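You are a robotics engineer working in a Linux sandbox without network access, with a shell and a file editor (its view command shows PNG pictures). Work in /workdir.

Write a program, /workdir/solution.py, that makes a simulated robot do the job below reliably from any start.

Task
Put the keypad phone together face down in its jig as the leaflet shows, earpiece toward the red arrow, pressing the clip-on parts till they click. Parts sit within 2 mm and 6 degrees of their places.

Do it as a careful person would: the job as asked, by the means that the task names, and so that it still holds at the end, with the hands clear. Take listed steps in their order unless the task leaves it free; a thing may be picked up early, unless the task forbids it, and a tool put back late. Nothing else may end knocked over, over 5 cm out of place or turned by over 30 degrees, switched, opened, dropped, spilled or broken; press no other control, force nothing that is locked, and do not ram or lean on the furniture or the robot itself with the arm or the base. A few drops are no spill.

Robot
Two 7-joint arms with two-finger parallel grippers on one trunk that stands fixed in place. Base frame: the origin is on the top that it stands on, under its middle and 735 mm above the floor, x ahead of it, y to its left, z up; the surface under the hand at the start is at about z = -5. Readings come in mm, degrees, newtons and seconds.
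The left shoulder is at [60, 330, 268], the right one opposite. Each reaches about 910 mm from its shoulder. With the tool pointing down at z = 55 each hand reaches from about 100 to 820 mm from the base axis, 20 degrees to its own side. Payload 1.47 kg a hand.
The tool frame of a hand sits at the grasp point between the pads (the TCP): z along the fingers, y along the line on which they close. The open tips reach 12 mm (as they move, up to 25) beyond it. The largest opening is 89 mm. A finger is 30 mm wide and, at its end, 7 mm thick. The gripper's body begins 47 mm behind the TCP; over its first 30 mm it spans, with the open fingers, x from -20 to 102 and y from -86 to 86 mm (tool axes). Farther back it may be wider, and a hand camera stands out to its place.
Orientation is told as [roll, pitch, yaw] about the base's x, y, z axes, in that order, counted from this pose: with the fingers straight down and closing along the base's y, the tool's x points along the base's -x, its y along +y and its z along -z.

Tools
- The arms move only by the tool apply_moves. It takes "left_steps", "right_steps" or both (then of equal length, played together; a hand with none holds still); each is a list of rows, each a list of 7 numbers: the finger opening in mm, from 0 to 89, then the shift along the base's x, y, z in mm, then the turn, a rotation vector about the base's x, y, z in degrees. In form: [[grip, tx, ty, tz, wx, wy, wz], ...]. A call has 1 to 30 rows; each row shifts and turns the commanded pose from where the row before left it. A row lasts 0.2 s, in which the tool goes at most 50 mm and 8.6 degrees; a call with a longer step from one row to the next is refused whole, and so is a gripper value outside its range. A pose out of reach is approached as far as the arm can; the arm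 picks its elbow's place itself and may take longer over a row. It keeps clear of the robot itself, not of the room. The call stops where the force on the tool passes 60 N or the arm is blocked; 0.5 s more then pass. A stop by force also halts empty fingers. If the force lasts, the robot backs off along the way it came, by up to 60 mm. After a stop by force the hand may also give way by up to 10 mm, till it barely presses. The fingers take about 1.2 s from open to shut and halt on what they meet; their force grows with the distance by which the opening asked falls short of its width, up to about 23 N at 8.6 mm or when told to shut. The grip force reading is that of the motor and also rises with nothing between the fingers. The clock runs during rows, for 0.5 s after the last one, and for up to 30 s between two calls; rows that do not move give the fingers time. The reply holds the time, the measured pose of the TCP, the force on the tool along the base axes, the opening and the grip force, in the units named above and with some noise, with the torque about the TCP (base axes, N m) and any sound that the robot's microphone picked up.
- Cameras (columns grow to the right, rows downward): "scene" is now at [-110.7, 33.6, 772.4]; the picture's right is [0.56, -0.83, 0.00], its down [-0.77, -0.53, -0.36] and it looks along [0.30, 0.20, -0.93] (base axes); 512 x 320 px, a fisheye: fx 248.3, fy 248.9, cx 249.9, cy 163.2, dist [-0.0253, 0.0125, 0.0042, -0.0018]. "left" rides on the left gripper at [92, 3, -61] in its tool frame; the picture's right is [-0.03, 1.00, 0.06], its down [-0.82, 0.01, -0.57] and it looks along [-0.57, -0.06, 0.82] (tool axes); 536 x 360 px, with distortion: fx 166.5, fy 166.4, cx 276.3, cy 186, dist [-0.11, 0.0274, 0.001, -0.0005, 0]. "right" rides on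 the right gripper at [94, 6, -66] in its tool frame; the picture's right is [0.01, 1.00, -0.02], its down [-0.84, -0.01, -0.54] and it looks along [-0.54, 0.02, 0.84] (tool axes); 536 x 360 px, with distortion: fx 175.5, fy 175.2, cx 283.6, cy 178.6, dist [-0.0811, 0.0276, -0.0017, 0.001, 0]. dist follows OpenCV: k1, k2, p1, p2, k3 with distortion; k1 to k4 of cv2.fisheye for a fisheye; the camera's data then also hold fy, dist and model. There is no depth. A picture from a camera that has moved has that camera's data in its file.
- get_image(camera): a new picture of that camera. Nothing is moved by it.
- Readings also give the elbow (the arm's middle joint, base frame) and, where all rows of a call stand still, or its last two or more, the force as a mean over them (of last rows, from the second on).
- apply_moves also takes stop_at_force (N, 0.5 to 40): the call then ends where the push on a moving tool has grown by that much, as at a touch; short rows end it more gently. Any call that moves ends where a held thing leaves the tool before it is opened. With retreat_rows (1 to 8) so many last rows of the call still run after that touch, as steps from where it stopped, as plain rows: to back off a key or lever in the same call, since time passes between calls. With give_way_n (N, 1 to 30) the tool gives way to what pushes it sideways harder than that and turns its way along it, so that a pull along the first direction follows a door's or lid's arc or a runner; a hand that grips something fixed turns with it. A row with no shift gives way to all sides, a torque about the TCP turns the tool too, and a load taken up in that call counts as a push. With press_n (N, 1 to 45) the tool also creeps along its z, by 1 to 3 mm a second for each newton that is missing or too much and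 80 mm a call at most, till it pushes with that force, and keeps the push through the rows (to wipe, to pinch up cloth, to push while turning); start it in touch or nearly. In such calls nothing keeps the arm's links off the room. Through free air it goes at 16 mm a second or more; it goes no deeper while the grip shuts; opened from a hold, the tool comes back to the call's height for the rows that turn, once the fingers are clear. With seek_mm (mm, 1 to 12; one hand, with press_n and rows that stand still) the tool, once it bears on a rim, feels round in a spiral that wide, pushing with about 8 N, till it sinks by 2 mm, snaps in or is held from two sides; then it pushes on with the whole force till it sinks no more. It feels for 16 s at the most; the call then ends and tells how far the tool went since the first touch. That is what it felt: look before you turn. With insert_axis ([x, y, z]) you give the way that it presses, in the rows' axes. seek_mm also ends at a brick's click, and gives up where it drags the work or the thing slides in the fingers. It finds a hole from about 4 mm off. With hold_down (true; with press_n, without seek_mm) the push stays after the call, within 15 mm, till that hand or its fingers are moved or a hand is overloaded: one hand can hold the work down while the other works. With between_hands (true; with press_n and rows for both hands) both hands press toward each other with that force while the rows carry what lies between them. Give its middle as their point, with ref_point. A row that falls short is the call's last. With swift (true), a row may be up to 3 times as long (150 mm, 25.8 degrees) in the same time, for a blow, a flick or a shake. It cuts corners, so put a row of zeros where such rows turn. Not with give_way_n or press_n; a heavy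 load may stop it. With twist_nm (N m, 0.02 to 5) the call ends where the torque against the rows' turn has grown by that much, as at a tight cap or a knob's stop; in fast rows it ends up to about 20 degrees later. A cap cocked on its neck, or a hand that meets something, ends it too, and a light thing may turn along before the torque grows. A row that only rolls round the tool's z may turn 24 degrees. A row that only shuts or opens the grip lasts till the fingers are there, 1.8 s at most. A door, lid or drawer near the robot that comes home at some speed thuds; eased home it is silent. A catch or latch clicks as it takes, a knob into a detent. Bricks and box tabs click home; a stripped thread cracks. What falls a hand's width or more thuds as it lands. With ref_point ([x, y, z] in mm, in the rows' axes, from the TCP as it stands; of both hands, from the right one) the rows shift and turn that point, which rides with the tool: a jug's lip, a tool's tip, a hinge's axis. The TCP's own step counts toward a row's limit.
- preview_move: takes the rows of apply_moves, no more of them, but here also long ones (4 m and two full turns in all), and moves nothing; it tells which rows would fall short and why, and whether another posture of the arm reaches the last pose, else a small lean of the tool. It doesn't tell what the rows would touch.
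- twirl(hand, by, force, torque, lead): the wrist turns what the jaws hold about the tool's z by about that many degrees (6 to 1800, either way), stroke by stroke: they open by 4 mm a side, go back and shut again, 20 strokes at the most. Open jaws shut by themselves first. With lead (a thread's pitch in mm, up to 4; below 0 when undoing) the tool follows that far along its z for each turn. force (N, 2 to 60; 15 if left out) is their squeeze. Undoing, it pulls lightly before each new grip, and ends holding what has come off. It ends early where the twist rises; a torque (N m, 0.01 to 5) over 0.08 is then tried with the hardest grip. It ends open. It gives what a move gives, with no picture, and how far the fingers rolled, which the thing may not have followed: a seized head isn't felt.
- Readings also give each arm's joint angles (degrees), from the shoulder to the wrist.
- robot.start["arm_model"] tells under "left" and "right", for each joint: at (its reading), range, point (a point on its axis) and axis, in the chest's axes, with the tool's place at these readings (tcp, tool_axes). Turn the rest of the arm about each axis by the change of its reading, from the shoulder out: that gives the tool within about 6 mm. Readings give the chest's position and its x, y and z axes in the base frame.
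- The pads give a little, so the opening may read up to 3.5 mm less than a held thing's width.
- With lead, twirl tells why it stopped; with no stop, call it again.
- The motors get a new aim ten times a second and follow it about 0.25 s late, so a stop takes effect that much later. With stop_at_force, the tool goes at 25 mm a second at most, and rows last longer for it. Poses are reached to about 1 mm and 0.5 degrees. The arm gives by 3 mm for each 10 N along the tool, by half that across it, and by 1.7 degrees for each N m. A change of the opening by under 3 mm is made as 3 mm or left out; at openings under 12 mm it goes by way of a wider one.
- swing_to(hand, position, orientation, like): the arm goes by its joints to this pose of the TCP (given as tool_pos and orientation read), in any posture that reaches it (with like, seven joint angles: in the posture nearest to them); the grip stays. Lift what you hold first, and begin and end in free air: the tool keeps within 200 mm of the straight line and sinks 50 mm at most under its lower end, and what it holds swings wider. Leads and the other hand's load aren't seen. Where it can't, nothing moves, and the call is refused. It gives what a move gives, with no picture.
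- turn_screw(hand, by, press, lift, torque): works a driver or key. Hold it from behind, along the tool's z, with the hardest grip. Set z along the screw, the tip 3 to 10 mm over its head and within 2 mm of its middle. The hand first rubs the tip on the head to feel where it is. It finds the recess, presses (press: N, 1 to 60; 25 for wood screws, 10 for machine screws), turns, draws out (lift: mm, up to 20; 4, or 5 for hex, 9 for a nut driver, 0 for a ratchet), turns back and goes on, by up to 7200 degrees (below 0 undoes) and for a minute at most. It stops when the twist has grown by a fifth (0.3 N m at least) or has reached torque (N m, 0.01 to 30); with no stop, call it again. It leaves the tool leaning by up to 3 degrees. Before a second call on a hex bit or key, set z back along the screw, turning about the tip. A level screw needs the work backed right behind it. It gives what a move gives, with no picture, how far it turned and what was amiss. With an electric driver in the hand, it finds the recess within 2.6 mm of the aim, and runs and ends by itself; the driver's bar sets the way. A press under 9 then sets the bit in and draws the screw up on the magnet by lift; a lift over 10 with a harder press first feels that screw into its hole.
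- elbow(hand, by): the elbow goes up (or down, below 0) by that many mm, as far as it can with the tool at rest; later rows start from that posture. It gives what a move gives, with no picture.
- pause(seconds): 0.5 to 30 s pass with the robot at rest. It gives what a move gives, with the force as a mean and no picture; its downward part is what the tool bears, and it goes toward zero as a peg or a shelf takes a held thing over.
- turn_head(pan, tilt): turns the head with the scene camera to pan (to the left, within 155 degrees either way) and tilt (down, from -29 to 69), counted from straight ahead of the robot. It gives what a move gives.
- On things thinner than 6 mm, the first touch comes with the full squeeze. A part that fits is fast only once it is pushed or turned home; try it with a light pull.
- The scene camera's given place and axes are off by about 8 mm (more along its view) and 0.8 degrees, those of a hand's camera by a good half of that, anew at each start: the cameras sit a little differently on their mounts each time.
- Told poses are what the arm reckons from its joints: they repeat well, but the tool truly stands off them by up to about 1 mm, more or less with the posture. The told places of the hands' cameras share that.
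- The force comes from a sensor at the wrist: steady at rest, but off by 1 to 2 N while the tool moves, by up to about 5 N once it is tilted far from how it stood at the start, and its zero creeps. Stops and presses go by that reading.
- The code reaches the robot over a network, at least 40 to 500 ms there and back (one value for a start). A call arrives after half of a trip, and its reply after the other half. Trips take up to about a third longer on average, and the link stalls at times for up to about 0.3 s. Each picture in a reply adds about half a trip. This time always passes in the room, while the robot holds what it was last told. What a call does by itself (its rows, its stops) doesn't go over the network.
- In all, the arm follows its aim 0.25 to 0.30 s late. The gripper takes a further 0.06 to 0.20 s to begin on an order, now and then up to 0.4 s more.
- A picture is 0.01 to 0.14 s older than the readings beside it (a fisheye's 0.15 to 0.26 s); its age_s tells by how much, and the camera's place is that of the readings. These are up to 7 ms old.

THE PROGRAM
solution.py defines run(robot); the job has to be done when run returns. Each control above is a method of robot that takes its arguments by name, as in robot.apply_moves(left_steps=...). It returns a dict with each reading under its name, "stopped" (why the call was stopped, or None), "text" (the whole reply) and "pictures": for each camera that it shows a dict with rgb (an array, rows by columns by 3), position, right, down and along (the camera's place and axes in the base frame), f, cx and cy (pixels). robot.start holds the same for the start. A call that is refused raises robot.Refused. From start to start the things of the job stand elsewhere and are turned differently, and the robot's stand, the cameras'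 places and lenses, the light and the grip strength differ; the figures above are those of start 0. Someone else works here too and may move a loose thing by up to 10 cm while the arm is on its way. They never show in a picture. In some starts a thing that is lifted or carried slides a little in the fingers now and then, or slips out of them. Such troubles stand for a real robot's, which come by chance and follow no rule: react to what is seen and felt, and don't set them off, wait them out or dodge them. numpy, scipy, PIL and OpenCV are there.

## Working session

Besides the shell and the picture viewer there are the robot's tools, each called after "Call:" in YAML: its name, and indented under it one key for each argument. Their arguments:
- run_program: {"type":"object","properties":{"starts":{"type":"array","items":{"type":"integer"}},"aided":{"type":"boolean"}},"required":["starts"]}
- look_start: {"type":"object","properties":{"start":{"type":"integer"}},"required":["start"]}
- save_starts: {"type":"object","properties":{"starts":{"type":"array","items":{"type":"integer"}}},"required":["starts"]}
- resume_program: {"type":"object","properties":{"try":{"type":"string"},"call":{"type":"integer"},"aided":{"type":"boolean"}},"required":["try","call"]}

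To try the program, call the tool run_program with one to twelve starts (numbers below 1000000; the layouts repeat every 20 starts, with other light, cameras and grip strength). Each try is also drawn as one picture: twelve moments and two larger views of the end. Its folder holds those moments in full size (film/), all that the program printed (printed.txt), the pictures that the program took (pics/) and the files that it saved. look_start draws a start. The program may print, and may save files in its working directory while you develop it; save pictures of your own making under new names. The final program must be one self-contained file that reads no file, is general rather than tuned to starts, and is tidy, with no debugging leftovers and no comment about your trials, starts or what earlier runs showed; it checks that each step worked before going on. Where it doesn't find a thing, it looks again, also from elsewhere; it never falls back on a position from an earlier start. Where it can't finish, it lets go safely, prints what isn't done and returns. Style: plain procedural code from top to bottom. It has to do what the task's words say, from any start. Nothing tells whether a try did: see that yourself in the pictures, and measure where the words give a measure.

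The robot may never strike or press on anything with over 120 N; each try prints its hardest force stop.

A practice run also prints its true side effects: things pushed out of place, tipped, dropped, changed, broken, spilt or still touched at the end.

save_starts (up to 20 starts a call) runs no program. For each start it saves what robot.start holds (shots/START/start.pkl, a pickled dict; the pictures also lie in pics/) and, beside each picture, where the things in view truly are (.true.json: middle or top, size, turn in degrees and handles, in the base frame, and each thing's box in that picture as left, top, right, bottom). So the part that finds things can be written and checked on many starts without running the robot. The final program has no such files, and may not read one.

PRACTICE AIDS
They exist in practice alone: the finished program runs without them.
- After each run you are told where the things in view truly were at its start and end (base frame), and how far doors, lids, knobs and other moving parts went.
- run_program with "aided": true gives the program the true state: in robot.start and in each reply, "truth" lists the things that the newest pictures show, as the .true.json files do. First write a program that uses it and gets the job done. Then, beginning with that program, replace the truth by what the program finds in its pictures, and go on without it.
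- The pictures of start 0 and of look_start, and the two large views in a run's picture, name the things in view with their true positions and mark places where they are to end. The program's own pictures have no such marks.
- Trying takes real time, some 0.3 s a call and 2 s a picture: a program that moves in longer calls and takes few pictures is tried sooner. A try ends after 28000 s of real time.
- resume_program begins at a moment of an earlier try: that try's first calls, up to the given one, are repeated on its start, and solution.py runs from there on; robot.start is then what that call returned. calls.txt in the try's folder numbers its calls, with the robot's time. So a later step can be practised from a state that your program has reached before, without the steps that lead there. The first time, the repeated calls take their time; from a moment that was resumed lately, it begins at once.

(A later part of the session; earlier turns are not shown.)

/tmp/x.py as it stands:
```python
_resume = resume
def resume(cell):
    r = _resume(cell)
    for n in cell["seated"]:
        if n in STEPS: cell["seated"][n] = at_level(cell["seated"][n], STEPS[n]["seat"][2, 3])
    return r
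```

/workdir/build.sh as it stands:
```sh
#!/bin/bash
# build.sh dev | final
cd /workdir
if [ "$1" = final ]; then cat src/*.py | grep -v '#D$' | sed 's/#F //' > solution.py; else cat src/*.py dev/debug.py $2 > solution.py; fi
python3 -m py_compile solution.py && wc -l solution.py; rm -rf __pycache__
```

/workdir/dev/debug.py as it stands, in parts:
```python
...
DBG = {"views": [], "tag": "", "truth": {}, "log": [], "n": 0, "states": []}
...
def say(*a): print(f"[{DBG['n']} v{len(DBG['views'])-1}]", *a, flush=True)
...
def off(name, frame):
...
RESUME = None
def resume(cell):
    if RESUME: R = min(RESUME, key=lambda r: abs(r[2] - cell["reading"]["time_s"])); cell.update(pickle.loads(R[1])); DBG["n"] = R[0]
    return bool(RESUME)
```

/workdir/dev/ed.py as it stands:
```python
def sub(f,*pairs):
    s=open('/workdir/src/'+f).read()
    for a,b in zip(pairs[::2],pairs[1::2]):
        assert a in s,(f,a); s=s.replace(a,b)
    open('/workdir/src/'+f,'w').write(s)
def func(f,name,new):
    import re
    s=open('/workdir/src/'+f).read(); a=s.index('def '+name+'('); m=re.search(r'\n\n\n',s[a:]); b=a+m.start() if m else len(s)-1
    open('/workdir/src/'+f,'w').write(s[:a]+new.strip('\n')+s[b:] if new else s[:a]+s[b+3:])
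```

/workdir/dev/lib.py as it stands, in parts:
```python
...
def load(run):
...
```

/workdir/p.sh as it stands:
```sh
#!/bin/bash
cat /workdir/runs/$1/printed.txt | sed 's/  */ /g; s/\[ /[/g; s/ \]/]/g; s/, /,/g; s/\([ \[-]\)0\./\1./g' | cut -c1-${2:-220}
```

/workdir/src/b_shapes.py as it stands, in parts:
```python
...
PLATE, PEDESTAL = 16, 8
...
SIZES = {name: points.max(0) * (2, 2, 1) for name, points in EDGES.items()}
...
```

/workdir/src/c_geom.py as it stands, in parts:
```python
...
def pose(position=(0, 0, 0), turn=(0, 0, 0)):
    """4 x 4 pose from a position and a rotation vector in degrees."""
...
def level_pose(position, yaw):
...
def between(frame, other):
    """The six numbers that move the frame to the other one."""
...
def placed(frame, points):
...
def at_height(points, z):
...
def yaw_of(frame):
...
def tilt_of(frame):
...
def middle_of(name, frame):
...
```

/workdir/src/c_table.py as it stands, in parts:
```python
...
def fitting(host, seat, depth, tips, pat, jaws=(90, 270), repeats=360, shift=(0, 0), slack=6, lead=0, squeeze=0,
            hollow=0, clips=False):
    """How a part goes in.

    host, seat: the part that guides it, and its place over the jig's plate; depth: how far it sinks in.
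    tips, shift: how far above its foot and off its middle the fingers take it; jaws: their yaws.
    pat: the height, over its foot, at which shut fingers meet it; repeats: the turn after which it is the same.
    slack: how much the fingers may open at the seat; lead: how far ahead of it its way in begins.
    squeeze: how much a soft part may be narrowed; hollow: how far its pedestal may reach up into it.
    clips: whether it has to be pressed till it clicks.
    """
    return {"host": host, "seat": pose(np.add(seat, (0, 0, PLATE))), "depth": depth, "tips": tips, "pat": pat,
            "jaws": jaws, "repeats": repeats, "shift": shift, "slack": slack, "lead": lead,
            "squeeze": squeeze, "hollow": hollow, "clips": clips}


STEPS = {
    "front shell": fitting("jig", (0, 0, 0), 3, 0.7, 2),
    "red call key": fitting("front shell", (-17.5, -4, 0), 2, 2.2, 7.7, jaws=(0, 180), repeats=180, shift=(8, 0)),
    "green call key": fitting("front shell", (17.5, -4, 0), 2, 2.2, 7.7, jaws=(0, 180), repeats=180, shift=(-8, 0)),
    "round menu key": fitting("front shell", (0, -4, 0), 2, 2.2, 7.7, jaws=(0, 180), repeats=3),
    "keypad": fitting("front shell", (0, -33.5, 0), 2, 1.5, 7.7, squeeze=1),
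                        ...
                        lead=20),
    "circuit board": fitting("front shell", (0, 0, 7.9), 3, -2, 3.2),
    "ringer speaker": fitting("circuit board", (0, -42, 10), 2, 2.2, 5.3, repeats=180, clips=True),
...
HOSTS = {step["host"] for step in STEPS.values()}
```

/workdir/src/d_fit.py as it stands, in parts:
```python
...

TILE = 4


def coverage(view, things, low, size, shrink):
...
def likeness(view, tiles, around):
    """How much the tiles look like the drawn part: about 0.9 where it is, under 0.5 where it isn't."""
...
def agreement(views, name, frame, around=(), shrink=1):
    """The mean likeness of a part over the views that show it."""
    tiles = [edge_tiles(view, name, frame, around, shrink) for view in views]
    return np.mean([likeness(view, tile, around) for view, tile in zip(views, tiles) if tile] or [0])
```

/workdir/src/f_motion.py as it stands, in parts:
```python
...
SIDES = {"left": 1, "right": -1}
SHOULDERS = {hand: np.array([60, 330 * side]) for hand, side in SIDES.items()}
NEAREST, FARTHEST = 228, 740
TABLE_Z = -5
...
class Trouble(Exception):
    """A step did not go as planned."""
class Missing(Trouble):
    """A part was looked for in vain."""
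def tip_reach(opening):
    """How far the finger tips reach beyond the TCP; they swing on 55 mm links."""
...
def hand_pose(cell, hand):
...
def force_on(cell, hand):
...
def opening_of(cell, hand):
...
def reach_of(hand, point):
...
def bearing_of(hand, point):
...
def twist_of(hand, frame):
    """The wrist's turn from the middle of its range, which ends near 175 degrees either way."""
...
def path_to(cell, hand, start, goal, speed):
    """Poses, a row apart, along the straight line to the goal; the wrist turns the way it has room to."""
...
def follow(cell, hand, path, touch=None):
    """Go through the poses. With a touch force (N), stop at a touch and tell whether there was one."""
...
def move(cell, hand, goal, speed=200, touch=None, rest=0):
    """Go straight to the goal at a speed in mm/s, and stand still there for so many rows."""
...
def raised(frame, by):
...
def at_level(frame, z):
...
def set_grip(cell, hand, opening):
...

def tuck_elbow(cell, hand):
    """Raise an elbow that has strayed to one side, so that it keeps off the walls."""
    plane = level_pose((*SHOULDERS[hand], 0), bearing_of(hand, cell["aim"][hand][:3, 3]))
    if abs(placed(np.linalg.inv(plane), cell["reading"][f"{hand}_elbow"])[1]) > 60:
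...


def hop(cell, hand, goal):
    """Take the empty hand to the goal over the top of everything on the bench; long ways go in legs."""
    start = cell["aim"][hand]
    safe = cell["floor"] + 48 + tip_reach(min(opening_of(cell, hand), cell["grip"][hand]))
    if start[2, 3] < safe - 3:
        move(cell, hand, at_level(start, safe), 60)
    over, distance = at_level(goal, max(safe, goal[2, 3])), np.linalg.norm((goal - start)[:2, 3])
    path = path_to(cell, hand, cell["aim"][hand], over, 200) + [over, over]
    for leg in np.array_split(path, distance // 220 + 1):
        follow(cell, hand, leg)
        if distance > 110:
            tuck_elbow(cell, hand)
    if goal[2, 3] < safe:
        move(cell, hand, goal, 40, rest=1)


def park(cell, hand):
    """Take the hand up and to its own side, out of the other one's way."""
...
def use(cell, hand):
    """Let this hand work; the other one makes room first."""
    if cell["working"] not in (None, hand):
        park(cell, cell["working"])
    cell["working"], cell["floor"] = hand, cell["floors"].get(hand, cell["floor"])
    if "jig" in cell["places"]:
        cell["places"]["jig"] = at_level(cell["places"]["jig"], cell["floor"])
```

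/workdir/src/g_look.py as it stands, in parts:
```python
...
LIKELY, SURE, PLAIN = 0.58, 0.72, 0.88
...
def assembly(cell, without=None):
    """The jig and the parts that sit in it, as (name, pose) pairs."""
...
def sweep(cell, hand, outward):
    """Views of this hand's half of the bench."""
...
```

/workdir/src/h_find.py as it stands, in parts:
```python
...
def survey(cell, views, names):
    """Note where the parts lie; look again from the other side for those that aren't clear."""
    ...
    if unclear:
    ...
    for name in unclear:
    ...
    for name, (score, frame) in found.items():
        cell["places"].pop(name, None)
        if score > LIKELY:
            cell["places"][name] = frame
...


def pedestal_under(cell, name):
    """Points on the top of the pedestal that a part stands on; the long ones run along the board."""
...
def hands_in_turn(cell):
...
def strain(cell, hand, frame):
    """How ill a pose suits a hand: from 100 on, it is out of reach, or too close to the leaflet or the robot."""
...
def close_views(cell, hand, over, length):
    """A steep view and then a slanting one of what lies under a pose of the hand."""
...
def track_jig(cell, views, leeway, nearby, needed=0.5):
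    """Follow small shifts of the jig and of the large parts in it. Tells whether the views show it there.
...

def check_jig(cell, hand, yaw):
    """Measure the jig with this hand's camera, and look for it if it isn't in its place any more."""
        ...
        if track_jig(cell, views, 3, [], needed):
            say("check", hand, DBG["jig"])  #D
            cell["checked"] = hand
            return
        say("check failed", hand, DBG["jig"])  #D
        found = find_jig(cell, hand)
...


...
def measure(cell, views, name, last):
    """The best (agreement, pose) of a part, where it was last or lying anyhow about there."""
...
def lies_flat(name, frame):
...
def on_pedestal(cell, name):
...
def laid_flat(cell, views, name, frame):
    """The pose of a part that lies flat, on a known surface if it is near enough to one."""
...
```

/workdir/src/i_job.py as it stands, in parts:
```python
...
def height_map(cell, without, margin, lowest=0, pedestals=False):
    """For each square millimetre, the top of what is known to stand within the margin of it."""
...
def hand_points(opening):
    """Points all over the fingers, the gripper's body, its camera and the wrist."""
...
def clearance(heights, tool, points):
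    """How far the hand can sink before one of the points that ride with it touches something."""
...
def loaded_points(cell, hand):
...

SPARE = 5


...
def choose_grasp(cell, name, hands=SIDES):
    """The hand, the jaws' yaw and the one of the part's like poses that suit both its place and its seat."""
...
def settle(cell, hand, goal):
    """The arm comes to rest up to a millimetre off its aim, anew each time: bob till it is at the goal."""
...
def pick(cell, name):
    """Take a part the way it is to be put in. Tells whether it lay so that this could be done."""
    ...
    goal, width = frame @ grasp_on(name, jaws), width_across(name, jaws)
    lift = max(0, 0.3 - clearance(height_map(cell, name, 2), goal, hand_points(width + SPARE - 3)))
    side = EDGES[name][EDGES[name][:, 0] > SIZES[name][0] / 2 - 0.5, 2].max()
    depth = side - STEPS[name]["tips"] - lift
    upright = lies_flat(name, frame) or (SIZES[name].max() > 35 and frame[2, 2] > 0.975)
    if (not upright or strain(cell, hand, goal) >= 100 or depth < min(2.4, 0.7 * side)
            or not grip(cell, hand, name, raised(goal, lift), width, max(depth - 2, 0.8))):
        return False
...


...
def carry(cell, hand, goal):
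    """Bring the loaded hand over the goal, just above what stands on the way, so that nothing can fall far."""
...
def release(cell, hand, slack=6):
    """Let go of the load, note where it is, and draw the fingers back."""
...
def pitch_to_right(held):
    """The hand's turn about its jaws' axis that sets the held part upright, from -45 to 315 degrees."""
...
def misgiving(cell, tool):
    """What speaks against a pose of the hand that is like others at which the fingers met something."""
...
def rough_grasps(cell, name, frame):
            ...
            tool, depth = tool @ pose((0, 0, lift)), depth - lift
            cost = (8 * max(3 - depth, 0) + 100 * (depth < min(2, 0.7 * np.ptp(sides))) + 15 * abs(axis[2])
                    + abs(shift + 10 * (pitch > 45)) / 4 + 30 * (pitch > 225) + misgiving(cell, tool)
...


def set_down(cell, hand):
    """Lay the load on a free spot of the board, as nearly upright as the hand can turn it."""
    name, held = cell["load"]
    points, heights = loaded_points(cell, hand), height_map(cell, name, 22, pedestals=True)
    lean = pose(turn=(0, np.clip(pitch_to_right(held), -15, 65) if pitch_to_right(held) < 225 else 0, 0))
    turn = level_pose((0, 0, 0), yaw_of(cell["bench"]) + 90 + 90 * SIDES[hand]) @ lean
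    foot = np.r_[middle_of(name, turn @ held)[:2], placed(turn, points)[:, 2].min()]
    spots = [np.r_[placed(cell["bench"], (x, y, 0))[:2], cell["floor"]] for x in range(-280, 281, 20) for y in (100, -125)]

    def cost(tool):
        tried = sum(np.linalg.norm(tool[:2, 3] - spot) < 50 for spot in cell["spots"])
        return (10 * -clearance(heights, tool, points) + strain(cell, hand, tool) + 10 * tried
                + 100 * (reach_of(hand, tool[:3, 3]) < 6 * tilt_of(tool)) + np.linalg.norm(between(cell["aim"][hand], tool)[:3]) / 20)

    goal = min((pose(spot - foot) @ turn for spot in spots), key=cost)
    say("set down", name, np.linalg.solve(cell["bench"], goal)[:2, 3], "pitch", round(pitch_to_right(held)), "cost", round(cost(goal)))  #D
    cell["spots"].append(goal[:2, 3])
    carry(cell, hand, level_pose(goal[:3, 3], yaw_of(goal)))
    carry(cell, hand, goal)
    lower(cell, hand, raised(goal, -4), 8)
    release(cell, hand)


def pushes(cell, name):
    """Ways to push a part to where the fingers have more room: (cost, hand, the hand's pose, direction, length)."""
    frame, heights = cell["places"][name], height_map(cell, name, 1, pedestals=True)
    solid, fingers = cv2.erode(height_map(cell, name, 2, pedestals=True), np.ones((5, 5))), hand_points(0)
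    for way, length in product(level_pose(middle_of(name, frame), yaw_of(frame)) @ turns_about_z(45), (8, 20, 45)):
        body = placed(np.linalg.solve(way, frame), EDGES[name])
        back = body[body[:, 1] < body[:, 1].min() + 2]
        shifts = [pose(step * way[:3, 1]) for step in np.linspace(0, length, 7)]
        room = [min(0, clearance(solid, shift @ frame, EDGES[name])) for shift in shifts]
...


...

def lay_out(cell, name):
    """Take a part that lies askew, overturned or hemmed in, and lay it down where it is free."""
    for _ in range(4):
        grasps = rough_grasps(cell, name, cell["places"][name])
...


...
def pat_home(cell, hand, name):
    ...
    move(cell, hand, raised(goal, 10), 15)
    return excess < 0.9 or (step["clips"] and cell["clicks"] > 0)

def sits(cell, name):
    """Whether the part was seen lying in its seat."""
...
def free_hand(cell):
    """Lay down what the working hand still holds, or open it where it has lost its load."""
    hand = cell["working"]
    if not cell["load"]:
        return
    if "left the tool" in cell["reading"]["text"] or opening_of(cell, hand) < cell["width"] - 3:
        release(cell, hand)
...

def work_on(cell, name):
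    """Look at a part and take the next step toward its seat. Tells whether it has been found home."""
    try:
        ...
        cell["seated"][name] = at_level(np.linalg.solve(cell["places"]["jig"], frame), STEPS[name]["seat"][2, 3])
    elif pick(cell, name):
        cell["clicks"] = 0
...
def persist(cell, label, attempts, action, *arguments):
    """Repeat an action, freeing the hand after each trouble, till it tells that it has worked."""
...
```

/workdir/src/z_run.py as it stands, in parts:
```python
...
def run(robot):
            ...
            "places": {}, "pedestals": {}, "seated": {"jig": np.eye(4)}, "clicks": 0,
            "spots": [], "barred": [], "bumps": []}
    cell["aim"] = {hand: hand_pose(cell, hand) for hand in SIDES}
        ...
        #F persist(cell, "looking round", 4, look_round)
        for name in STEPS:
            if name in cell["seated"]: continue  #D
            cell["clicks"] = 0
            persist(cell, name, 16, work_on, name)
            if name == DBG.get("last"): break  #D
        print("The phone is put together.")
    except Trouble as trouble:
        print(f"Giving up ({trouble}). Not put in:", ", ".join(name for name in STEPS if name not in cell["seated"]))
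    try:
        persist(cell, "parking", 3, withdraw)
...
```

```bash
cd /workdir; cat > /tmp/e.py <<'E'
exec(open('/workdir/dev/ed.py').read())
sub('f_motion.py','228, 740','228, 700')
func('f_motion.py','tuck_elbow','''
def straighten(cell, hand, safe):
    """Swing an arm that has twisted out of its upright plane back into it, so that its elbow keeps off the walls."""
    _, lean, upper, bend, lower, wrist, _ = cell["reading"][f"{hand}_joint angles"]
    drift, here = max(abs(upper), abs(lower)), cell["aim"][hand]
    if drift < 20:
        return
    # The hand sags on the way, the more so the farther the arm has to swing.
    over = at_level(here, max(here[2, 3], safe + 0.7 * (drift - 15)))
    move(cell, hand, over)
    like = [-SIDES[hand] * bearing_of(hand, over[:3, 3]), lean * np.cos(np.radians(upper)), 0, bend, 0, abs(wrist),
            SIDES[hand] * twist_of(hand, over)]
    cell["reading"] = cell["robot"].swing_to(
        hand=hand, position=over[:3, 3].tolist(), like=[float(angle) for angle in like],
        orientation=Rotation.from_matrix(over[:3, :3]).as_euler("xyz", degrees=True).tolist())
    say("straighten", hand, round(upper), round(lower), "->", np.round(cell["reading"][f"{hand}_joint angles"])[[2, 4]], between(over, hand_pose(cell, hand))[:3].round(1), cell["reading"]["stopped"] or "")  #D
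    cell["aim"][hand] = hand_pose(cell, hand)
    move(cell, hand, here, 60, rest=1)
''')
func('f_motion.py','hop','''
def hop(cell, hand, goal):
    """Take the empty hand to the goal over the top of everything on the bench; long ways go in legs."""
    start = cell["aim"][hand]
    safe = cell["floor"] + 48 + tip_reach(min(opening_of(cell, hand), cell["grip"][hand]))
    if start[2, 3] < safe - 3:
        move(cell, hand, at_level(start, safe), 60)
    over = at_level(goal, max(safe, goal[2, 3]))
    for legs in range(int(np.linalg.norm((goal - start)[:2, 3]) / 170) + 1, 0, -1):
        path = path_to(cell, hand, cell["aim"][hand], over, 200) + [over, over]
        follow(cell, hand, np.array_split(path, legs)[0])
        straighten(cell, hand, safe)
    if goal[2, 3] < safe:
        move(cell, hand, goal, 40, rest=1)
''')

# ---- finding
func('h_find.py','locate','''
def inspect(cell, name):
    """Look at a part from close by, with the hand that suits it best. Tells the agreement of what is found."""
    for _ in range(4 * (name in cell["places"])):
        hand, jaws, last = choose_grasp(cell, name)
        use(cell, hand)
        if cell["checked"] != hand:
            check_jig(cell, hand, jaws)
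        spot, views, frame = middle_of(name, last), [], last
        first, *rest = [level_pose(spot + (0, 0, 20), yaw_of(last) + jaws + turn) for turn in (0, 90, -90, 180)]
        second = min(rest, key=lambda over: strain(cell, hand, over) // 30)
        for over in sorted([first, second], key=lambda over: strain(cell, hand, over) // 100):
            views = close_views(cell, hand, over, SIZES[name].max()) + views
            DBG["jig"] = ""  #D
            if np.all(np.abs(placed(np.linalg.inv(cell["places"]["jig"]), spot)) < (50, 85, 60)):
                track_jig(cell, views, 3, [(name, frame)])
            score, frame = measure(cell, views, name, frame)
            say("locate", name, hand, round(score, 2), off(name, frame), "foot", round(frame[2, 3] - cell["floor"], 2), "" if frame[2, 2] > 0.9 else round(frame[2, 2], 1), DBG["jig"]); DBG["views"][-1]["scene"] = assembly(cell) + [(name, frame)]; DBG["views"][-1]["last"] = last  #D
            near = np.linalg.norm((middle_of(name, frame) - spot)[:2]) < 20
            if score > SURE or (score > LIKELY and not near):
                break
        if score > LIKELY:
            cell["places"][name] = laid_flat(cell, views, name, frame) if lies_flat(name, frame) else frame
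        if cell["checked"] == hand and (near or score < LIKELY):
            return score
    return 0


def locate(cell, name):
    """Find exactly how a part lies; if in doubt, look all over the bench for a better sighting first."""
    score = inspect(cell, name)
    # Any dark edge looks a little like a small part on its side.
    doubtful = score < LIKELY or (score < PLAIN and cell["places"][name][2, 2] < 0.8 and name not in cell["sought"])
    if doubtful:
        cell["sought"].add(name)
        earlier, place = score, cell["places"].get(name)
        survey(cell, [view for hand in hands_in_turn(cell) for view in sweep(cell, hand, True)], [name])
        score = inspect(cell, name)
        if earlier > max(score, LIKELY):
            cell["places"][name] = place
            score = inspect(cell, name)
    if score < LIKELY:
        raise Missing(f"the {name} is nowhere to be seen")
    if name not in cell["handled"] and on_pedestal(cell, name):
        cell["pedestals"][name] = pedestal_under(cell, name)
''')
sub('h_find.py','''            cell["checked"] = hand
            return
''','''            cell["checked"] = hand
            return check_seats(cell, views)
''','''def check_jig(cell''','''def check_seats(cell, views):
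    """Take the loose parts that no longer show in their seats off the list of those that are in."""
    for name, frame in assembly(cell)[::-1]:
        if name in HOSTS or STEPS[name]["clips"]:
            break
        DBG["jig"] += f" {agreement(views, name, frame, assembly(cell, name)):.2f}"  #D
        if agreement(views, name, frame, assembly(cell, name)) < LIKELY:
            print(f"The {name} seems to have left its seat.")
            cell["places"][name] = frame
            del cell["seated"][name]
    say("check", cell["working"], DBG["jig"])  #D


def check_jig(cell''','''            say("check", hand, DBG["jig"])  #D
''','')
sub('f_motion.py','''        park(cell, cell["working"])
''','''        park(cell, cell["working"])
        cell["checked"] = None
''')
sub('d_fit.py','''    """The mean likeness of a part over the views that show it."""''','''    """The mean likeness of a part over the views that show it; dark parts lose some edges in the shade."""''',
'''    return np.mean([likeness(view, tile, around) for view, tile in zip(views, tiles) if tile] or [0])''',
'''    scores = [likeness(view, tile, around) for view, tile in zip(views, tiles) if tile]
    return np.mean(scores or [0]) ** SHADE_POWERS.get(name, 1)''',
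'TILE = 4\n','TILE = 4\nSHADE_POWERS = {"front shell": 0.55, "circuit board": 0.9, "battery": 0.75}\n')

# ---- grips
sub('c_table.py','hollow=0, clips=False):','hollow=0, clips=False, lug=None):',
'''    clips: whether it has to be pressed till it clicks.
''','''    clips: whether it has to be pressed till it clicks; lug: the width and the foot of a boss to take it by at need.
''','"clips": clips}','"clips": clips, "lug": lug}','3, -2, 3.2),','3, -2, 3.2, lug=(36, 1.6)),')
func('i_job.py','grip','''
def close_on(cell, hand, name, goal, width):
    """Close the fingers, which stand at the goal, on a part, and note how it sits in them."""
    squeeze, frame = STEPS[name]["squeeze"], cell["places"][name]
    cell["handled"].add(name)
    set_grip(cell, hand, width - (squeeze or FULL_SQUEEZE))
    move(cell, hand, cell["aim"][hand], rest=1)
    say("grip", hand, opening_of(cell, hand), between(goal, hand_pose(cell, hand))[:3].round(1), np.linalg.norm(force_on(cell, hand)).round())  #D
    held = np.linalg.solve(hand_pose(cell, hand), frame)
    held[:3, :3] = goal[:3, :3].T @ frame[:3, :3]
    cell["load"], cell["width"] = (name, pose((0, -middle_of(name, held)[1], 0)) @ held), opening_of(cell, hand)
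    if abs(opening_of(cell, hand) - width) > 2.5 + squeeze:
        release(cell, hand)
        raise Trouble(f"the fingers didn't close on the {name}")


def grip(cell, hand, name, goal, width, short):
    """Take hold of a part at the goal, or so many millimetres short of it. Tells whether the fingers got there."""
    cell["grip"][hand] = width + SPARE
    hop(cell, hand, goal @ pose((0, 0, SIZES[name][2] + 10)))
    left = lower(cell, hand, goal)
    if left > short:
        say("  blocked", round(left, 1))  #D
        cell["bumps"].append(goal)
        return False
    if left < 1:
        settle(cell, hand, goal)
    close_on(cell, hand, name, goal, width)
    return True


def pick_by_lug(cell, name):
    """Set the finger tips down on a thin part and take it by the boss on its top. Tells whether that could be done."""
    hand, jaws, frame = choose_grasp(cell, name, [cell["working"]])
    width, foot = STEPS[name]["lug"]
    grasp = level_pose((0, 0, foot + tip_reach(width)), jaws)
    goal = frame @ grasp
    if (frame[2, 2] < 0.8 or strain(cell, hand, goal) + 2 * misgiving(cell, goal) >= 150
            or clearance(height_map(cell, name, 0), goal, hand_points(width)) < -1):
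        return False
    cell["grip"][hand] = width + 3
    hop(cell, hand, goal @ pose((0, 0, 12)))
    lower(cell, hand, goal @ pose((0, 0, 3)))
    touched = move(cell, hand, goal @ pose((0, 0, -4)), 3, touch=2)
    say("  lug", touched, between(goal, hand_pose(cell, hand))[:3].round(1), "tilt", round(tilt_of(goal)))  #D
    if not touched or between(goal, hand_pose(cell, hand))[2] > 2:
        cell["bumps"].append(goal)
        raise Trouble(f"the fingers didn't come to rest on the {name}")
    close_on(cell, hand, name, goal, width)
    cell["load"] = name, at_level(cell["load"][1], -grasp[2, 3])
    return True
''')
sub('i_job.py','SPARE = 5\n','SPARE, FULL_SQUEEZE = 5, 11\n',
'''    if (not upright or strain(cell, hand, goal) >= 100 or depth < min(2.4, 0.7 * side)
''','''    if (not upright or strain(cell, hand, goal) >= 100 or depth < 2.4
''',
'100 * (depth < min(2, 0.7 * np.ptp(sides)))','100 * (depth < 2)',
'    elif pick(cell, name):','    elif pick(cell, name) or (STEPS[name]["lug"] and pick_by_lug(cell, name)):',
'''    hand = cell["working"]
    if sits(cell''','''    hand = cell["working"]
    if pending(cell)[0] != name:
        return True
    if sits(cell''',
'''Tells whether it has been found home."""''','''Tells whether another part's turn has come."""''',
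'''def work_on(''','''def pending(cell):
    return [name for name in STEPS if name not in cell["seated"]]


def work_on(''',
'''        lay_out(cell, name)
    return name''','''        lay_out(cell, name)
        cell["checked"] = None
    return name''',
'(8, 20, 45)','(8, 20, 45, 90)','np.linspace(0, length, 7)','np.linspace(0, length, 10)')
func('i_job.py','set_down','''
def set_down(cell, hand):
    """Lay a large load back on its pedestal, any other on a free spot, as nearly upright as the hand can turn it."""
    name, held = cell["load"]
    points, heights = loaded_points(cell, hand), height_map(cell, name, 22, pedestals=True)
    lean = pose(turn=(0, np.clip(pitch_to_right(held), -15, 65) if pitch_to_right(held) < 225 else 0, 0))
    turn = level_pose((0, 0, 0), yaw_of(cell["bench"]) + 90 + 90 * SIDES[hand]) @ lean
    foot = np.r_[middle_of(name, turn @ held)[:2], placed(turn, points)[:, 2].min()]
    spots = at_height(placed(cell["bench"], list(product(range(-280, 281, 20), (100, -125), [0])))[:, :2], cell["floor"])
    options = [(10 * -clearance(heights, tool, points) + 2 * max(200 - tool[0, 3], 0), tool)
               for tool in (pose(spot - foot) @ turn for spot in spots)]
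    if SIZES[name].max() > 35 and name in cell["pedestals"] and held[2, 2] > 0.9:
        home = *cell["pedestals"][name].mean(0)[:2], cell["floor"] + PEDESTAL
        options += [(-20, level_pose(home, yaw_of(cell["bench"]) + yaw) @ np.linalg.inv(held)) for yaw in (0, 180)]

    def cost(extra, tool):
        tried = sum(np.linalg.norm(tool[:2, 3] - spot) < 50 for spot in cell["spots"])
        return (extra + strain(cell, hand, tool) + 10 * tried ** 2 + 100 * (reach_of(hand, tool[:3, 3]) < 6 * tilt_of(tool))
                + np.linalg.norm(between(cell["aim"][hand], tool)) / 20)

    goal = min(options, key=lambda option: cost(*option))[1]
    say("set down", name, np.linalg.solve(cell["bench"], goal)[:2, 3].round(), "pitch", round(pitch_to_right(held)), "cost", round(min(cost(*o) for o in options)))  #D
    cell["spots"].append(goal[:2, 3])
    carry(cell, hand, level_pose(goal[:3, 3], yaw_of(goal)))
    carry(cell, hand, goal)
    lower(cell, hand, raised(goal, -4 - PEDESTAL), 8)
    release(cell, hand)
''')
sub('z_run.py','"bumps": []}','"bumps": [], "sought": set(), "handled": set()}',
'''        for name in STEPS:
            if name in cell["seated"]: continue  #D
            cell["clicks"] = 0
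            persist(cell, name, 16, work_on, name)
            if name == DBG.get("last"): break  #D
        print("The phone is put together.")
    except Trouble as trouble:
        print(f"Giving up ({trouble}). Not put in:", ", ".join(name for name in STEPS if name not in cell["seated"]))
''','''        for _ in range(2 * len(STEPS)):
            for name in pending(cell)[:1]:
                cell["clicks"] = 0
                persist(cell, name, 16, work_on, name)
            if DBG.get("last") in cell["seated"]: break  #D
    except Trouble as trouble:
        print(f"Giving up ({trouble}).")
    print("Not put in: " + ", ".join(pending(cell)) if pending(cell) else "The phone is put together.")
''')
E
python3 /tmp/e.py && ./build.sh dev; cat runs/02[3-9]*/printed.txt runs/030*/printed.txt | grep -E "== |  pat " | awk '/==/{if(l)print n,l; n=$4$5; l=""} /pat/{l=$0}' | sed 's/\[[0-9]* v[0-9]*\]//; s/\]//' | awk '{a[$1]=a[$1]" "$NF} END{for(k in a)print k,a[k]}'
```

```text
1684 solution.py
battery  2.9 3. 0.5 0.2 0.2 0.4 0.7 0.6 0.3 0.8 0.5
camera  0.9 0.5 0.7 0.3 0.1 0.5 0.3 0.2 0.6 0.5 0.7
circuitboard  0.2 0.1 0.7 -0.1 -0.1 0. -0.1 0. 0.3 0.2 -0.2 -0.3
rearframe  1.1 1.1 1. -0.3 0.1 0.2 0.3 2.2 0.2 0.3 0.2
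ringerspeaker  0.6 0.5 0.6 0. -0.1 0.8 -0.2 0. 0.2 -0.1 -0.1 -0.
display  0.1 0.2 0.1 0.3 -0.2 0. 0. 0.2 0.1 0.1 0.3 -0.3 0.3 0.
roundmenu  -0.1 -0.1 0. 0. -0.3 -0.1 -0.2 0.2 0. 0.4 -0.1 -0. -0.4 -0.5
earpiece  0.5 0.3 0.2 -0.1 0. 0.1 0.1 0.1 0.1 0.5 0.4 0. 0.1 0.3
frontshell  0. 0.1 0.4 0.4 0.1 0.3 0.2 0.2 0.4 0.5 0.4 0.3 0.3 0.4
redcall  -0.3 -0.1 -0.1 0.1 0. 0.1 -0.4 0.1 0.4 0.2 -0.5 -0.2 0. 0.1
keypad  -0.2 0. 0.1 0.1 -0.3 0.1 -0.2 0.2 0.1 -0.2 -0.4 -0.2 -0.4 -0.3
greencall  -0.3 -0.2 -0.1 -0.1 0. -0.1 -0.2 0.1 0.1 -0. -0. 0.1 -0. -0.4
backcover  0.8 0.3 0.7 0.4 0.7 2.5 0.9 0.7 1.1
```

```bash
cd /workdir; cat > /tmp/e.py <<'E'
exec(open('/workdir/dev/ed.py').read())
sub('h_find.py','''        cell["places"].pop(name, None)
''','')
sub('i_job.py','return excess < 0.9 or','return -1 < excess < 0.9 or')
E
python3 /tmp/e.py; grep -B6 -A1 -E "pat \[.* 2\.[25]\]" runs/02[6-9]*/printed.txt runs/030*/printed.txt | grep -B7 "== " | cut -c6-170 | sed 's/printed.txt//' | tail -24; echo 'DBG["last"]="circuit board"' > /tmp/x.py; python3 dev/res.py 030_start45 582 030_start45 639 030_start50 702 030_start50 935 /tmp/x.py
```

```text
028_start43/-[592 v13]   dab [ 0.1 -0.9] [-0.2 -0.7  3.4 -0.5] 1.5
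028_start43/-[598 v15] locate rear frame left 0.89 [ 0.6 -0.7  1.8  0.1  0.7  0. ] foot 23.76  jig 0.78 [-1.1  0.5  0.4]
028_start43/-[598 v15]   sits? [ 1.06 -0.37  2.96 -0.    0.   -0.73]
028_start43/-[601 v15]   pat [-0.5  0.2  3.4]
028_start43/-[609 v15] SOUND heard: snap
028_start43/-[609 v15]     press 8 [-3.5  4.3 24.3]
028_start43/:[611 v15]   pat [-0.4  0.1  2.2]
028_start43/-[612 v15] == battery
1685 solution.py
030_start45 call 582
030_start45 call 639
030_start50 call 697
030_start50 call 928
```

Call:
resume_program:
  try: "030_start45"
  call: 582
  aided: true

```text
start 45: the program ran to its end; ended at 1014 s after 77 calls; force stops 0; side effects: none; picture: runs/031_start45/film.png
truly, at the start (base frame, mm): front shell middle [266.0, 106.0, 21.0], turned -84.0 degrees; display middle [214.0, 209.0, 19.0], turned -94.0 degrees; keypad middle [289.0, 211.0, 19.0], turned -83.0 degrees; round menu key middle [212.0, 280.0, 19.0], turned -88.0 degrees; green call key middle [267.0, 282.0, 19.0], turned -88.0 degrees; red call key middle [322.0, 283.0, 19.0], turned -88.0 degrees; earpiece middle [351.0, 213.0, 18.0], turned 98.0 degrees; green circuit board middle [262.0, -109.0, 18.0], turned -101.0 degrees; camera middle [383.0, -95.0, 19.0], turned -88.0 degrees; ringer speaker middle [395.0, -162.0, 18.0], turned -49.0 degrees; rear frame middle [265.0, -194.0, 22.0], turned 92.0 degrees; small battery middle [401.0, -249.0, 19.0], turned -4.0 degrees; orange back cover middle [268.0, -281.0, 20.0], turned 92.0 degrees; keypad phone leaflet middle [570.0, 8.0, 129.0], turned -88.0 degrees; phone jig middle [300.0, 8.0, 17.0], turned -88.0 degrees; keypad phone parts board middle [305.0, 8.0, 11.0], turned -88.0 degrees
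truly, at the end (base frame, mm): front shell middle [300.0, 7.0, 29.0], turned -88.0 degrees; green circuit board middle [301.0, 7.0, 33.0], turned -88.0 degrees; camera middle [383.0, -95.0, 19.0], turned -88.0 degrees; ringer speaker middle [395.0, -162.0, 18.0], turned -49.0 degrees; rear frame middle [265.0, -194.0, 22.0], turned 92.0 degrees; small battery middle [401.0, -249.0, 19.0], turned -4.0 degrees; orange back cover middle [268.0, -281.0, 20.0], turned 92.0 degrees
                                                                                                                                                                                                                                                                                                                                                                                                                                                                                                                                                                                                                                                                                                                                                                                                                                                                                                                                                                                                                                                                                                                                                                                                                                                                                                                                                                                                                                                                                                                                                                                                                                                                                                                                                                                                                                                                                                                                                                                          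                                                                                                                                                                                                                                                                                                                                                                                                                                                                                                                                                                                 real 132 cpu 14 views 13
```

```bash
cd /workdir; ./p.sh '031*' 150; ls runs/028_start43; python3 - <<'E'
exec(open('/workdir/dev/lib.py').read())
for r in ('028_start43','026_start56'):
    D=pickle.load(open(f'/workdir/runs/{r}/dbg.pkl','rb')); T=D['truth']
    print({n:T[n]['foot_top_z'] for n in ('phone jig','front shell','green circuit board','rear frame','small battery','orange back cover')})
E
```

```text
[582 v-1] == circuit board
[588 v-1] straighten left 23 1 -> [23. 1.] [.4 .5 .5] 
[593 v0] straighten left 21 -2 -> [21. -2.] [.6 .6 .6] 
[595 v1] check left jig .89 [-.1 -.6 .1 .1] .78 .95 .86 .87 .79 .83
[598 v1] straighten left 26 -4 -> [7. -1.] [.2 -. .3] 
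[602 v3] near .22 [20.2 22.6 20.7 9.2 9.1 .]
[602 v3] locate circuit board left .87 [.8 . .6 . .4 .] foot 8.49 
[608 v5] locate circuit board left .88 [.7 .2 .7 -. .5 .] foot 8.58 
circuit board: stopped in row 1 (left hand): the held thing left the tool; the commanded pose is now the measured one
[619 v7] check left jig .89 [.3 .1 .2 -.] .76 .94 .89 .87 .78 .84
[625 v9] locate circuit board left .89 [1.1 -.4 .4 .3 .4 .] foot 8.09 
[631 v9] grip left 50.0 [-.8 1.2 1.5] 3.0
[635 v10] sight jig .88 [. -.1 -. -.] held [.2 -.4 .3 -.2 -.1 .1] [.87 .88] [-.1 -.3 .7 -.2 .3 .]
[637 v10] dab [. .] [.4 .9 -.1 -.] .0
[645 v12] locate circuit board left .87 [1.1 .1 1.5 -.1 .4 .] foot 24.16 jig .85 [-.1 .2 . .1]
[645 v12] sits? [.37 .11 -. -. -. -.03]
[649 v12] pat [.3 .5 .1]
Not put in: ringer speaker,camera,rear frame,battery,back cover
[650 v12] == parking
[656 v12] straighten left -20 -10 -> [-1. -.] [-.6 -.1 .4] 
 real 132 cpu 14 views 13
calls.txt
dbg.pkl
film
film.png
pics
printed.txt
solution.py
{'phone jig': [4.0, 23.0], 'front shell': [20.0, 31.0], 'green circuit board': [28.0, 32.0], 'rear frame': [24.0, 38.0], 'small battery': [33.0, 39.0], 'orange back cover': [33.0, 41.0]}
{'phone jig': [-1.0, 18.0], 'front shell': [15.0, 26.0], 'green circuit board': [23.0, 26.0], 'rear frame': [19.0, 33.0], 'small battery': [28.0, 34.0], 'orange back cover': [28.0, 36.0]}
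```

```bash
cd /workdir; python3 - <<'E'
import pickle,numpy as np
np.set_printoptions(precision=1,suppress=True,linewidth=200)
D=pickle.load(open('/workdir/runs/031_start45/dbg.pkl','rb')); last=None
for n,name,kw,r in D['log']:
    if name=='swing_to': print(n,np.array(kw['position']),np.array(kw['orientation']),'\n  from',last['left_joint angles'],'like',np.array(kw['like']),'\n  to',r['left_joint angles'],round(r['time_s']-last['time_s'],1),[l for l in r['text'].split('\n') if ':' not in l or 'note' in l])
    if 'time_s' in r: last=r
E
python3 dev/lg.py 031_start45 608 615 60;  python3 dev/lg.py 031_start45 626 634 60
```

```text
588 [273.9   6.7  82.3] [   0.     0.  -178.1] 
  from [33.8, -1.0, 22.6, 145.2, 1.1, 35.6, 57.5] like [ 56.5  -0.7   0.  145.3   0.   35.3  58.4] 
  to [33.9, -0.9, 22.7, 145.0, 1.1, 35.7, 57.6] 1.3 []
593 [301.1   7.6  80.2] [   0.     0.  -178.1] 
  from [32.1, 2.3, 21.1, 142.0, -1.8, 36.0, 56.4] like [ 53.2   2.1   0.  142.    0.   36.   55.1] 
  to [32.2, 2.2, 21.1, 141.9, -1.7, 36.2, 56.5] 1.3 []
598 [241.1 -53.2  81.8] [  0.   0. 175.] 
  from [38.2, 6.0, 26.3, 137.6, -4.0, 37.1, 62.7] like [ 64.7   5.4   0.  137.6   0.   37.1  59.7] 
  to [58.1, 5.3, 6.6, 137.6, -0.6, 37.1, 60.2] 1.4 []
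656 [394.4 378.9 327.1] [ -0.   -0.  145.4] 
  from [18.2, -29.7, -20.4, 126.3, -10.0, 82.0, -33.1] like [ -8.3 -27.8   0.  126.2   0.   82.1 -42.9] 
  to [-7.4, -27.6, -0.6, 126.8, -0.3, 80.6, -42.5] 1.5 []
609 l 1 g55 cmd [ 0.   0.  11.8] got [ 0.1  0.3 12.1] z 78.0 F [-0.1 -0.2 -0.4] w 54.8 0.1  
610 l 3 g55 cmd [-0.1  0.3  0. ] got [0.  0.1 0. ] z 78.0 F [ 0.4 -0.2 -0.3] w 54.8 0.0  
611 l 5 g55 cmd [  0.    0.  -27.6] got [  0.5   0.4 -27.6] z 50.4 F [ 0.  -0.2 -0.3] w 54.8 0.2  
612 l 6 g55 cmd [  0.   -0.  -13.6] got [ -0.1  -1.  -12.1] z 38.3 F [-0.6  0.4  2.9] w 55.2 0.2 4 
613 l 1 g39 cmd [0. 0. 0.] got [ 0.7 -2.7  4.5] z 42.8 F [ 0.   0.  -0.1] w 38.4 0.2  stopped in row 1 (left hand): the held thing left the tool; 
614 l 4 g89 cmd [ 0.   0.  37.6] got [-0.2 -0.4 38.1] z 80.9 F [ 0.1 -0.3 -0.6] w 88.8 0.1  
615 l 5 g89 cmd [  5.  104.5   0. ] got [  4.8 104.6  -0.2] z 80.7 F [ 0.  -0.3 -0.6] w 88.8 0.1  
626 l 1 g55 cmd [ 0.   0.  11.8] got [ 0.1 -0.4 11.4] z 78.3 F [-0.1 -0.1 -0.6] w 54.8 0.0  
627 l 3 g55 cmd [ 0.6 -5.6  0. ] got [ 0.6 -4.9 -0.2] z 78.1 F [ 0.  -0.2 -0.4] w 54.8 0.0  
628 l 5 g55 cmd [  0.    0.  -27.6] got [ -0.1  -1.  -27.1] z 51.0 F [ 0.1 -0.2 -0.4] w 54.8 0.1  
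629 l 6 g55 cmd [  0.   -0.  -13.6] got [  0.    0.4 -13.9] z 37.1 F [ 0.  -0.1 -0.1] w 54.8 0.0 4 
630 l 1 g39 cmd [0. 0. 0.] got [ 0.1 -1.   1.4] z 38.5 F [-0.8 -1.3  2.3] w 50.0 27.6  
631 l 2 g39 cmd [0. 0. 0.] got [0.  0.  0.1] z 38.6 F [-0.6 -1.6  2.1] w 50.0 27.9  
632 l 4 g39 cmd [ 0.   0.  13.5] got [-0.1  1.  12.6] z 51.2 F [-0.2 -0.1 -0.8] w 50.0 27.7 6 
633 l 11 g39 cmd [ 33.3 107.3  10. ] got [ 33.  106.7   9.9] z 61.1 F [ 0.  -0.2 -0.8] w 50.0 28.4  
634 l 1 g39 cmd [ 0.   0.  -0.6] got [ 0.4  1.  -1.4] z 59.7 F [ 0.1 -0.3 -0.3] w 50.0 28.3 4 
```

```bash
cd /workdir; cat > /tmp/e.py <<'E'
exec(open('/workdir/dev/ed.py').read())
sub('i_job.py','''    lift = max(0, 0.3 - clearance(height_map(cell, name, 2), goal, hand_points(width + SPARE - 3)))
''','''    heights = height_map(cell, name, 2, pedestals=STEPS[name]["tips"] < 0)
    lift = max(0, 0.3 - clearance(heights, goal, hand_points(width + SPARE - 3)))
''','width, max(depth - 2, 0.8))):','width, np.clip(depth - 2, 0.8, side / 2))):')
E
python3 /tmp/e.py;  python3 dev/res.py 030_start45 582 030_start45 639 030_start50 702 030_start50 935 /tmp/x.py; sed -i 's/^def resume(cell):/def resume(cell):/' dev/debug.py
```

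```text
1686 solution.py
030_start45 call 582
030_start45 call 639
030_start50 call 697
030_start50 call 928
```

Call:
resume_program:
  try: "030_start45"
  call: 639
  aided: true

```text
start 45: the program ran to its end; ended at 1723 s after 395 calls; force stops 0; side effects: none; picture: runs/032_start45/film.png
truly, at the start (base frame, mm): front shell middle [266.0, 106.0, 21.0], turned -84.0 degrees; display middle [214.0, 209.0, 19.0], turned -94.0 degrees; keypad middle [289.0, 211.0, 19.0], turned -83.0 degrees; round menu key middle [212.0, 280.0, 19.0], turned -88.0 degrees; green call key middle [267.0, 282.0, 19.0], turned -88.0 degrees; red call key middle [322.0, 283.0, 19.0], turned -88.0 degrees; earpiece middle [351.0, 213.0, 18.0], turned 98.0 degrees; green circuit board middle [262.0, -109.0, 18.0], turned -101.0 degrees; camera middle [383.0, -95.0, 19.0], turned -88.0 degrees; ringer speaker middle [395.0, -162.0, 18.0], turned -49.0 degrees; rear frame middle [265.0, -194.0, 22.0], turned 92.0 degrees; small battery middle [401.0, -249.0, 19.0], turned -4.0 degrees; orange back cover middle [268.0, -281.0, 20.0], turned 92.0 degrees; keypad phone leaflet middle [570.0, 8.0, 129.0], turned -88.0 degrees; phone jig middle [300.0, 8.0, 17.0], turned -88.0 degrees; keypad phone parts board middle [305.0, 8.0, 11.0], turned -88.0 degrees
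truly, at the end (base frame, mm): front shell middle [298.0, 15.0, 29.0], turned -90.0 degrees; display middle [326.0, 16.0, 28.0], turned -89.0 degrees; keypad middle [265.0, 15.0, 28.0], turned -89.0 degrees; round menu key middle [294.0, 15.0, 28.0], turned -94.0 degrees; green call key middle [294.0, -2.0, 28.0], turned -90.0 degrees; red call key middle [294.0, 32.0, 28.0], turned -89.0 degrees; earpiece middle [353.0, 16.0, 29.0], turned -89.0 degrees; green circuit board middle [279.0, -59.0, 10.0], turned -89.0 degrees; camera middle [383.0, -95.0, 19.0], turned -88.0 degrees; ringer speaker middle [395.0, -162.0, 18.0], turned -49.0 degrees; rear frame middle [265.0, -193.0, 22.0], turned 92.0 degrees; small battery middle [401.0, -249.0, 19.0], turned -4.0 degrees; orange back cover middle [268.0, -281.0, 20.0], turned 92.0 degrees
                                                                                                                                                                                                                                                                                                                                                                                                                                                                                                                                                                                                                                                                                                                                                                                                                                                                                                                                                                                                                                                                                                                                                                                                                                                                                                                                                                                                                                                                                                                                                                                                        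                                                                                                                                                                                                                                                                                                                                                                                                                                                                                                                                                                                                                                                                                                                                                                                                                                                                                                                                                                  real 808 cpu 219 views 80
```

Call:
resume_program:
  try: "030_start50"
  call: 697
  aided: true

```text
start 50: the program ran to its end; ended at 1734 s after 361 calls; force stops 0; side effects: none; picture: runs/033_start50/film.png
truly, at the start (base frame, mm): front shell middle [291.0, 84.0, 20.0], turned -113.0 degrees; display middle [269.0, 167.0, 18.0], turned -100.0 degrees; keypad middle [344.0, 161.0, 18.0], turned -89.0 degrees; round menu key middle [274.0, 238.0, 18.0], turned -94.0 degrees; green call key middle [329.0, 233.0, 18.0], turned -94.0 degrees; red call key middle [384.0, 229.0, 18.0], turned -94.0 degrees; earpiece middle [406.0, 157.0, 17.0], turned -106.0 degrees; green circuit board middle [291.0, -152.0, 16.0], turned -78.0 degrees; camera middle [404.0, -156.0, 17.0], turned 87.0 degrees; ringer speaker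 middle [411.0, -227.0, 17.0], turned -69.0 degrees; rear frame middle [254.0, -238.0, 21.0], turned 93.0 degrees; small battery middle [399.0, -308.0, 17.0], turned 179.0 degrees; orange back cover middle [254.0, -323.0, 19.0], turned 79.0 degrees; phone jig middle [333.0, -43.0, 16.0], turned -94.0 degrees; keypad phone parts board middle [338.0, -43.0, 10.0], turned -94.0 degrees; keypad phone leaflet middle [593.0, -118.0, 122.0], turned -94.0 degrees
truly, at the end (base frame, mm): front shell middle [334.0, -43.0, 28.0], turned -94.0 degrees; display middle [362.0, -45.0, 26.0], turned -94.0 degrees; keypad middle [301.0, -40.0, 26.0], turned -94.0 degrees; round menu key middle [330.0, -43.0, 26.0], turned -155.0 degrees; green call key middle [329.0, -60.0, 26.0], turned -94.0 degrees; red call key middle [332.0, -26.0, 26.0], turned 86.0 degrees; earpiece middle [389.0, -47.0, 27.0], turned -95.0 degrees; green circuit board middle [330.0, -115.0, 17.0], turned -97.0 degrees; camera middle [404.0, -156.0, 17.0], turned 87.0 degrees; ringer speaker middle [411.0, -227.0, 17.0], turned -69.0 degrees; rear frame middle [254.0, -238.0, 21.0], turned 93.0 degrees; small battery middle [399.0, -308.0, 17.0], turned 179.0 degrees; orange back cover middle [254.0, -323.0, 19.0], turned 79.0 degrees; label feeder middle [300.0, 748.0, 34.0], turned -64.0 degrees
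                                                                                                                                                                                                                                                                                                                                                                                                                                                                                                                                                                                                                                                                                                                                                                                                                                                                                                                                                                                                                                                                                                                                                                                                                                                                                                                                                                                                                                                                                                                                                                                                                                                                                                                                                                                                                                                                                                                                                                                                                                                                                                                                                                                                                                                                                                                                                                                                                                                                                                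                                                                          real 685 cpu 217 views 76
```

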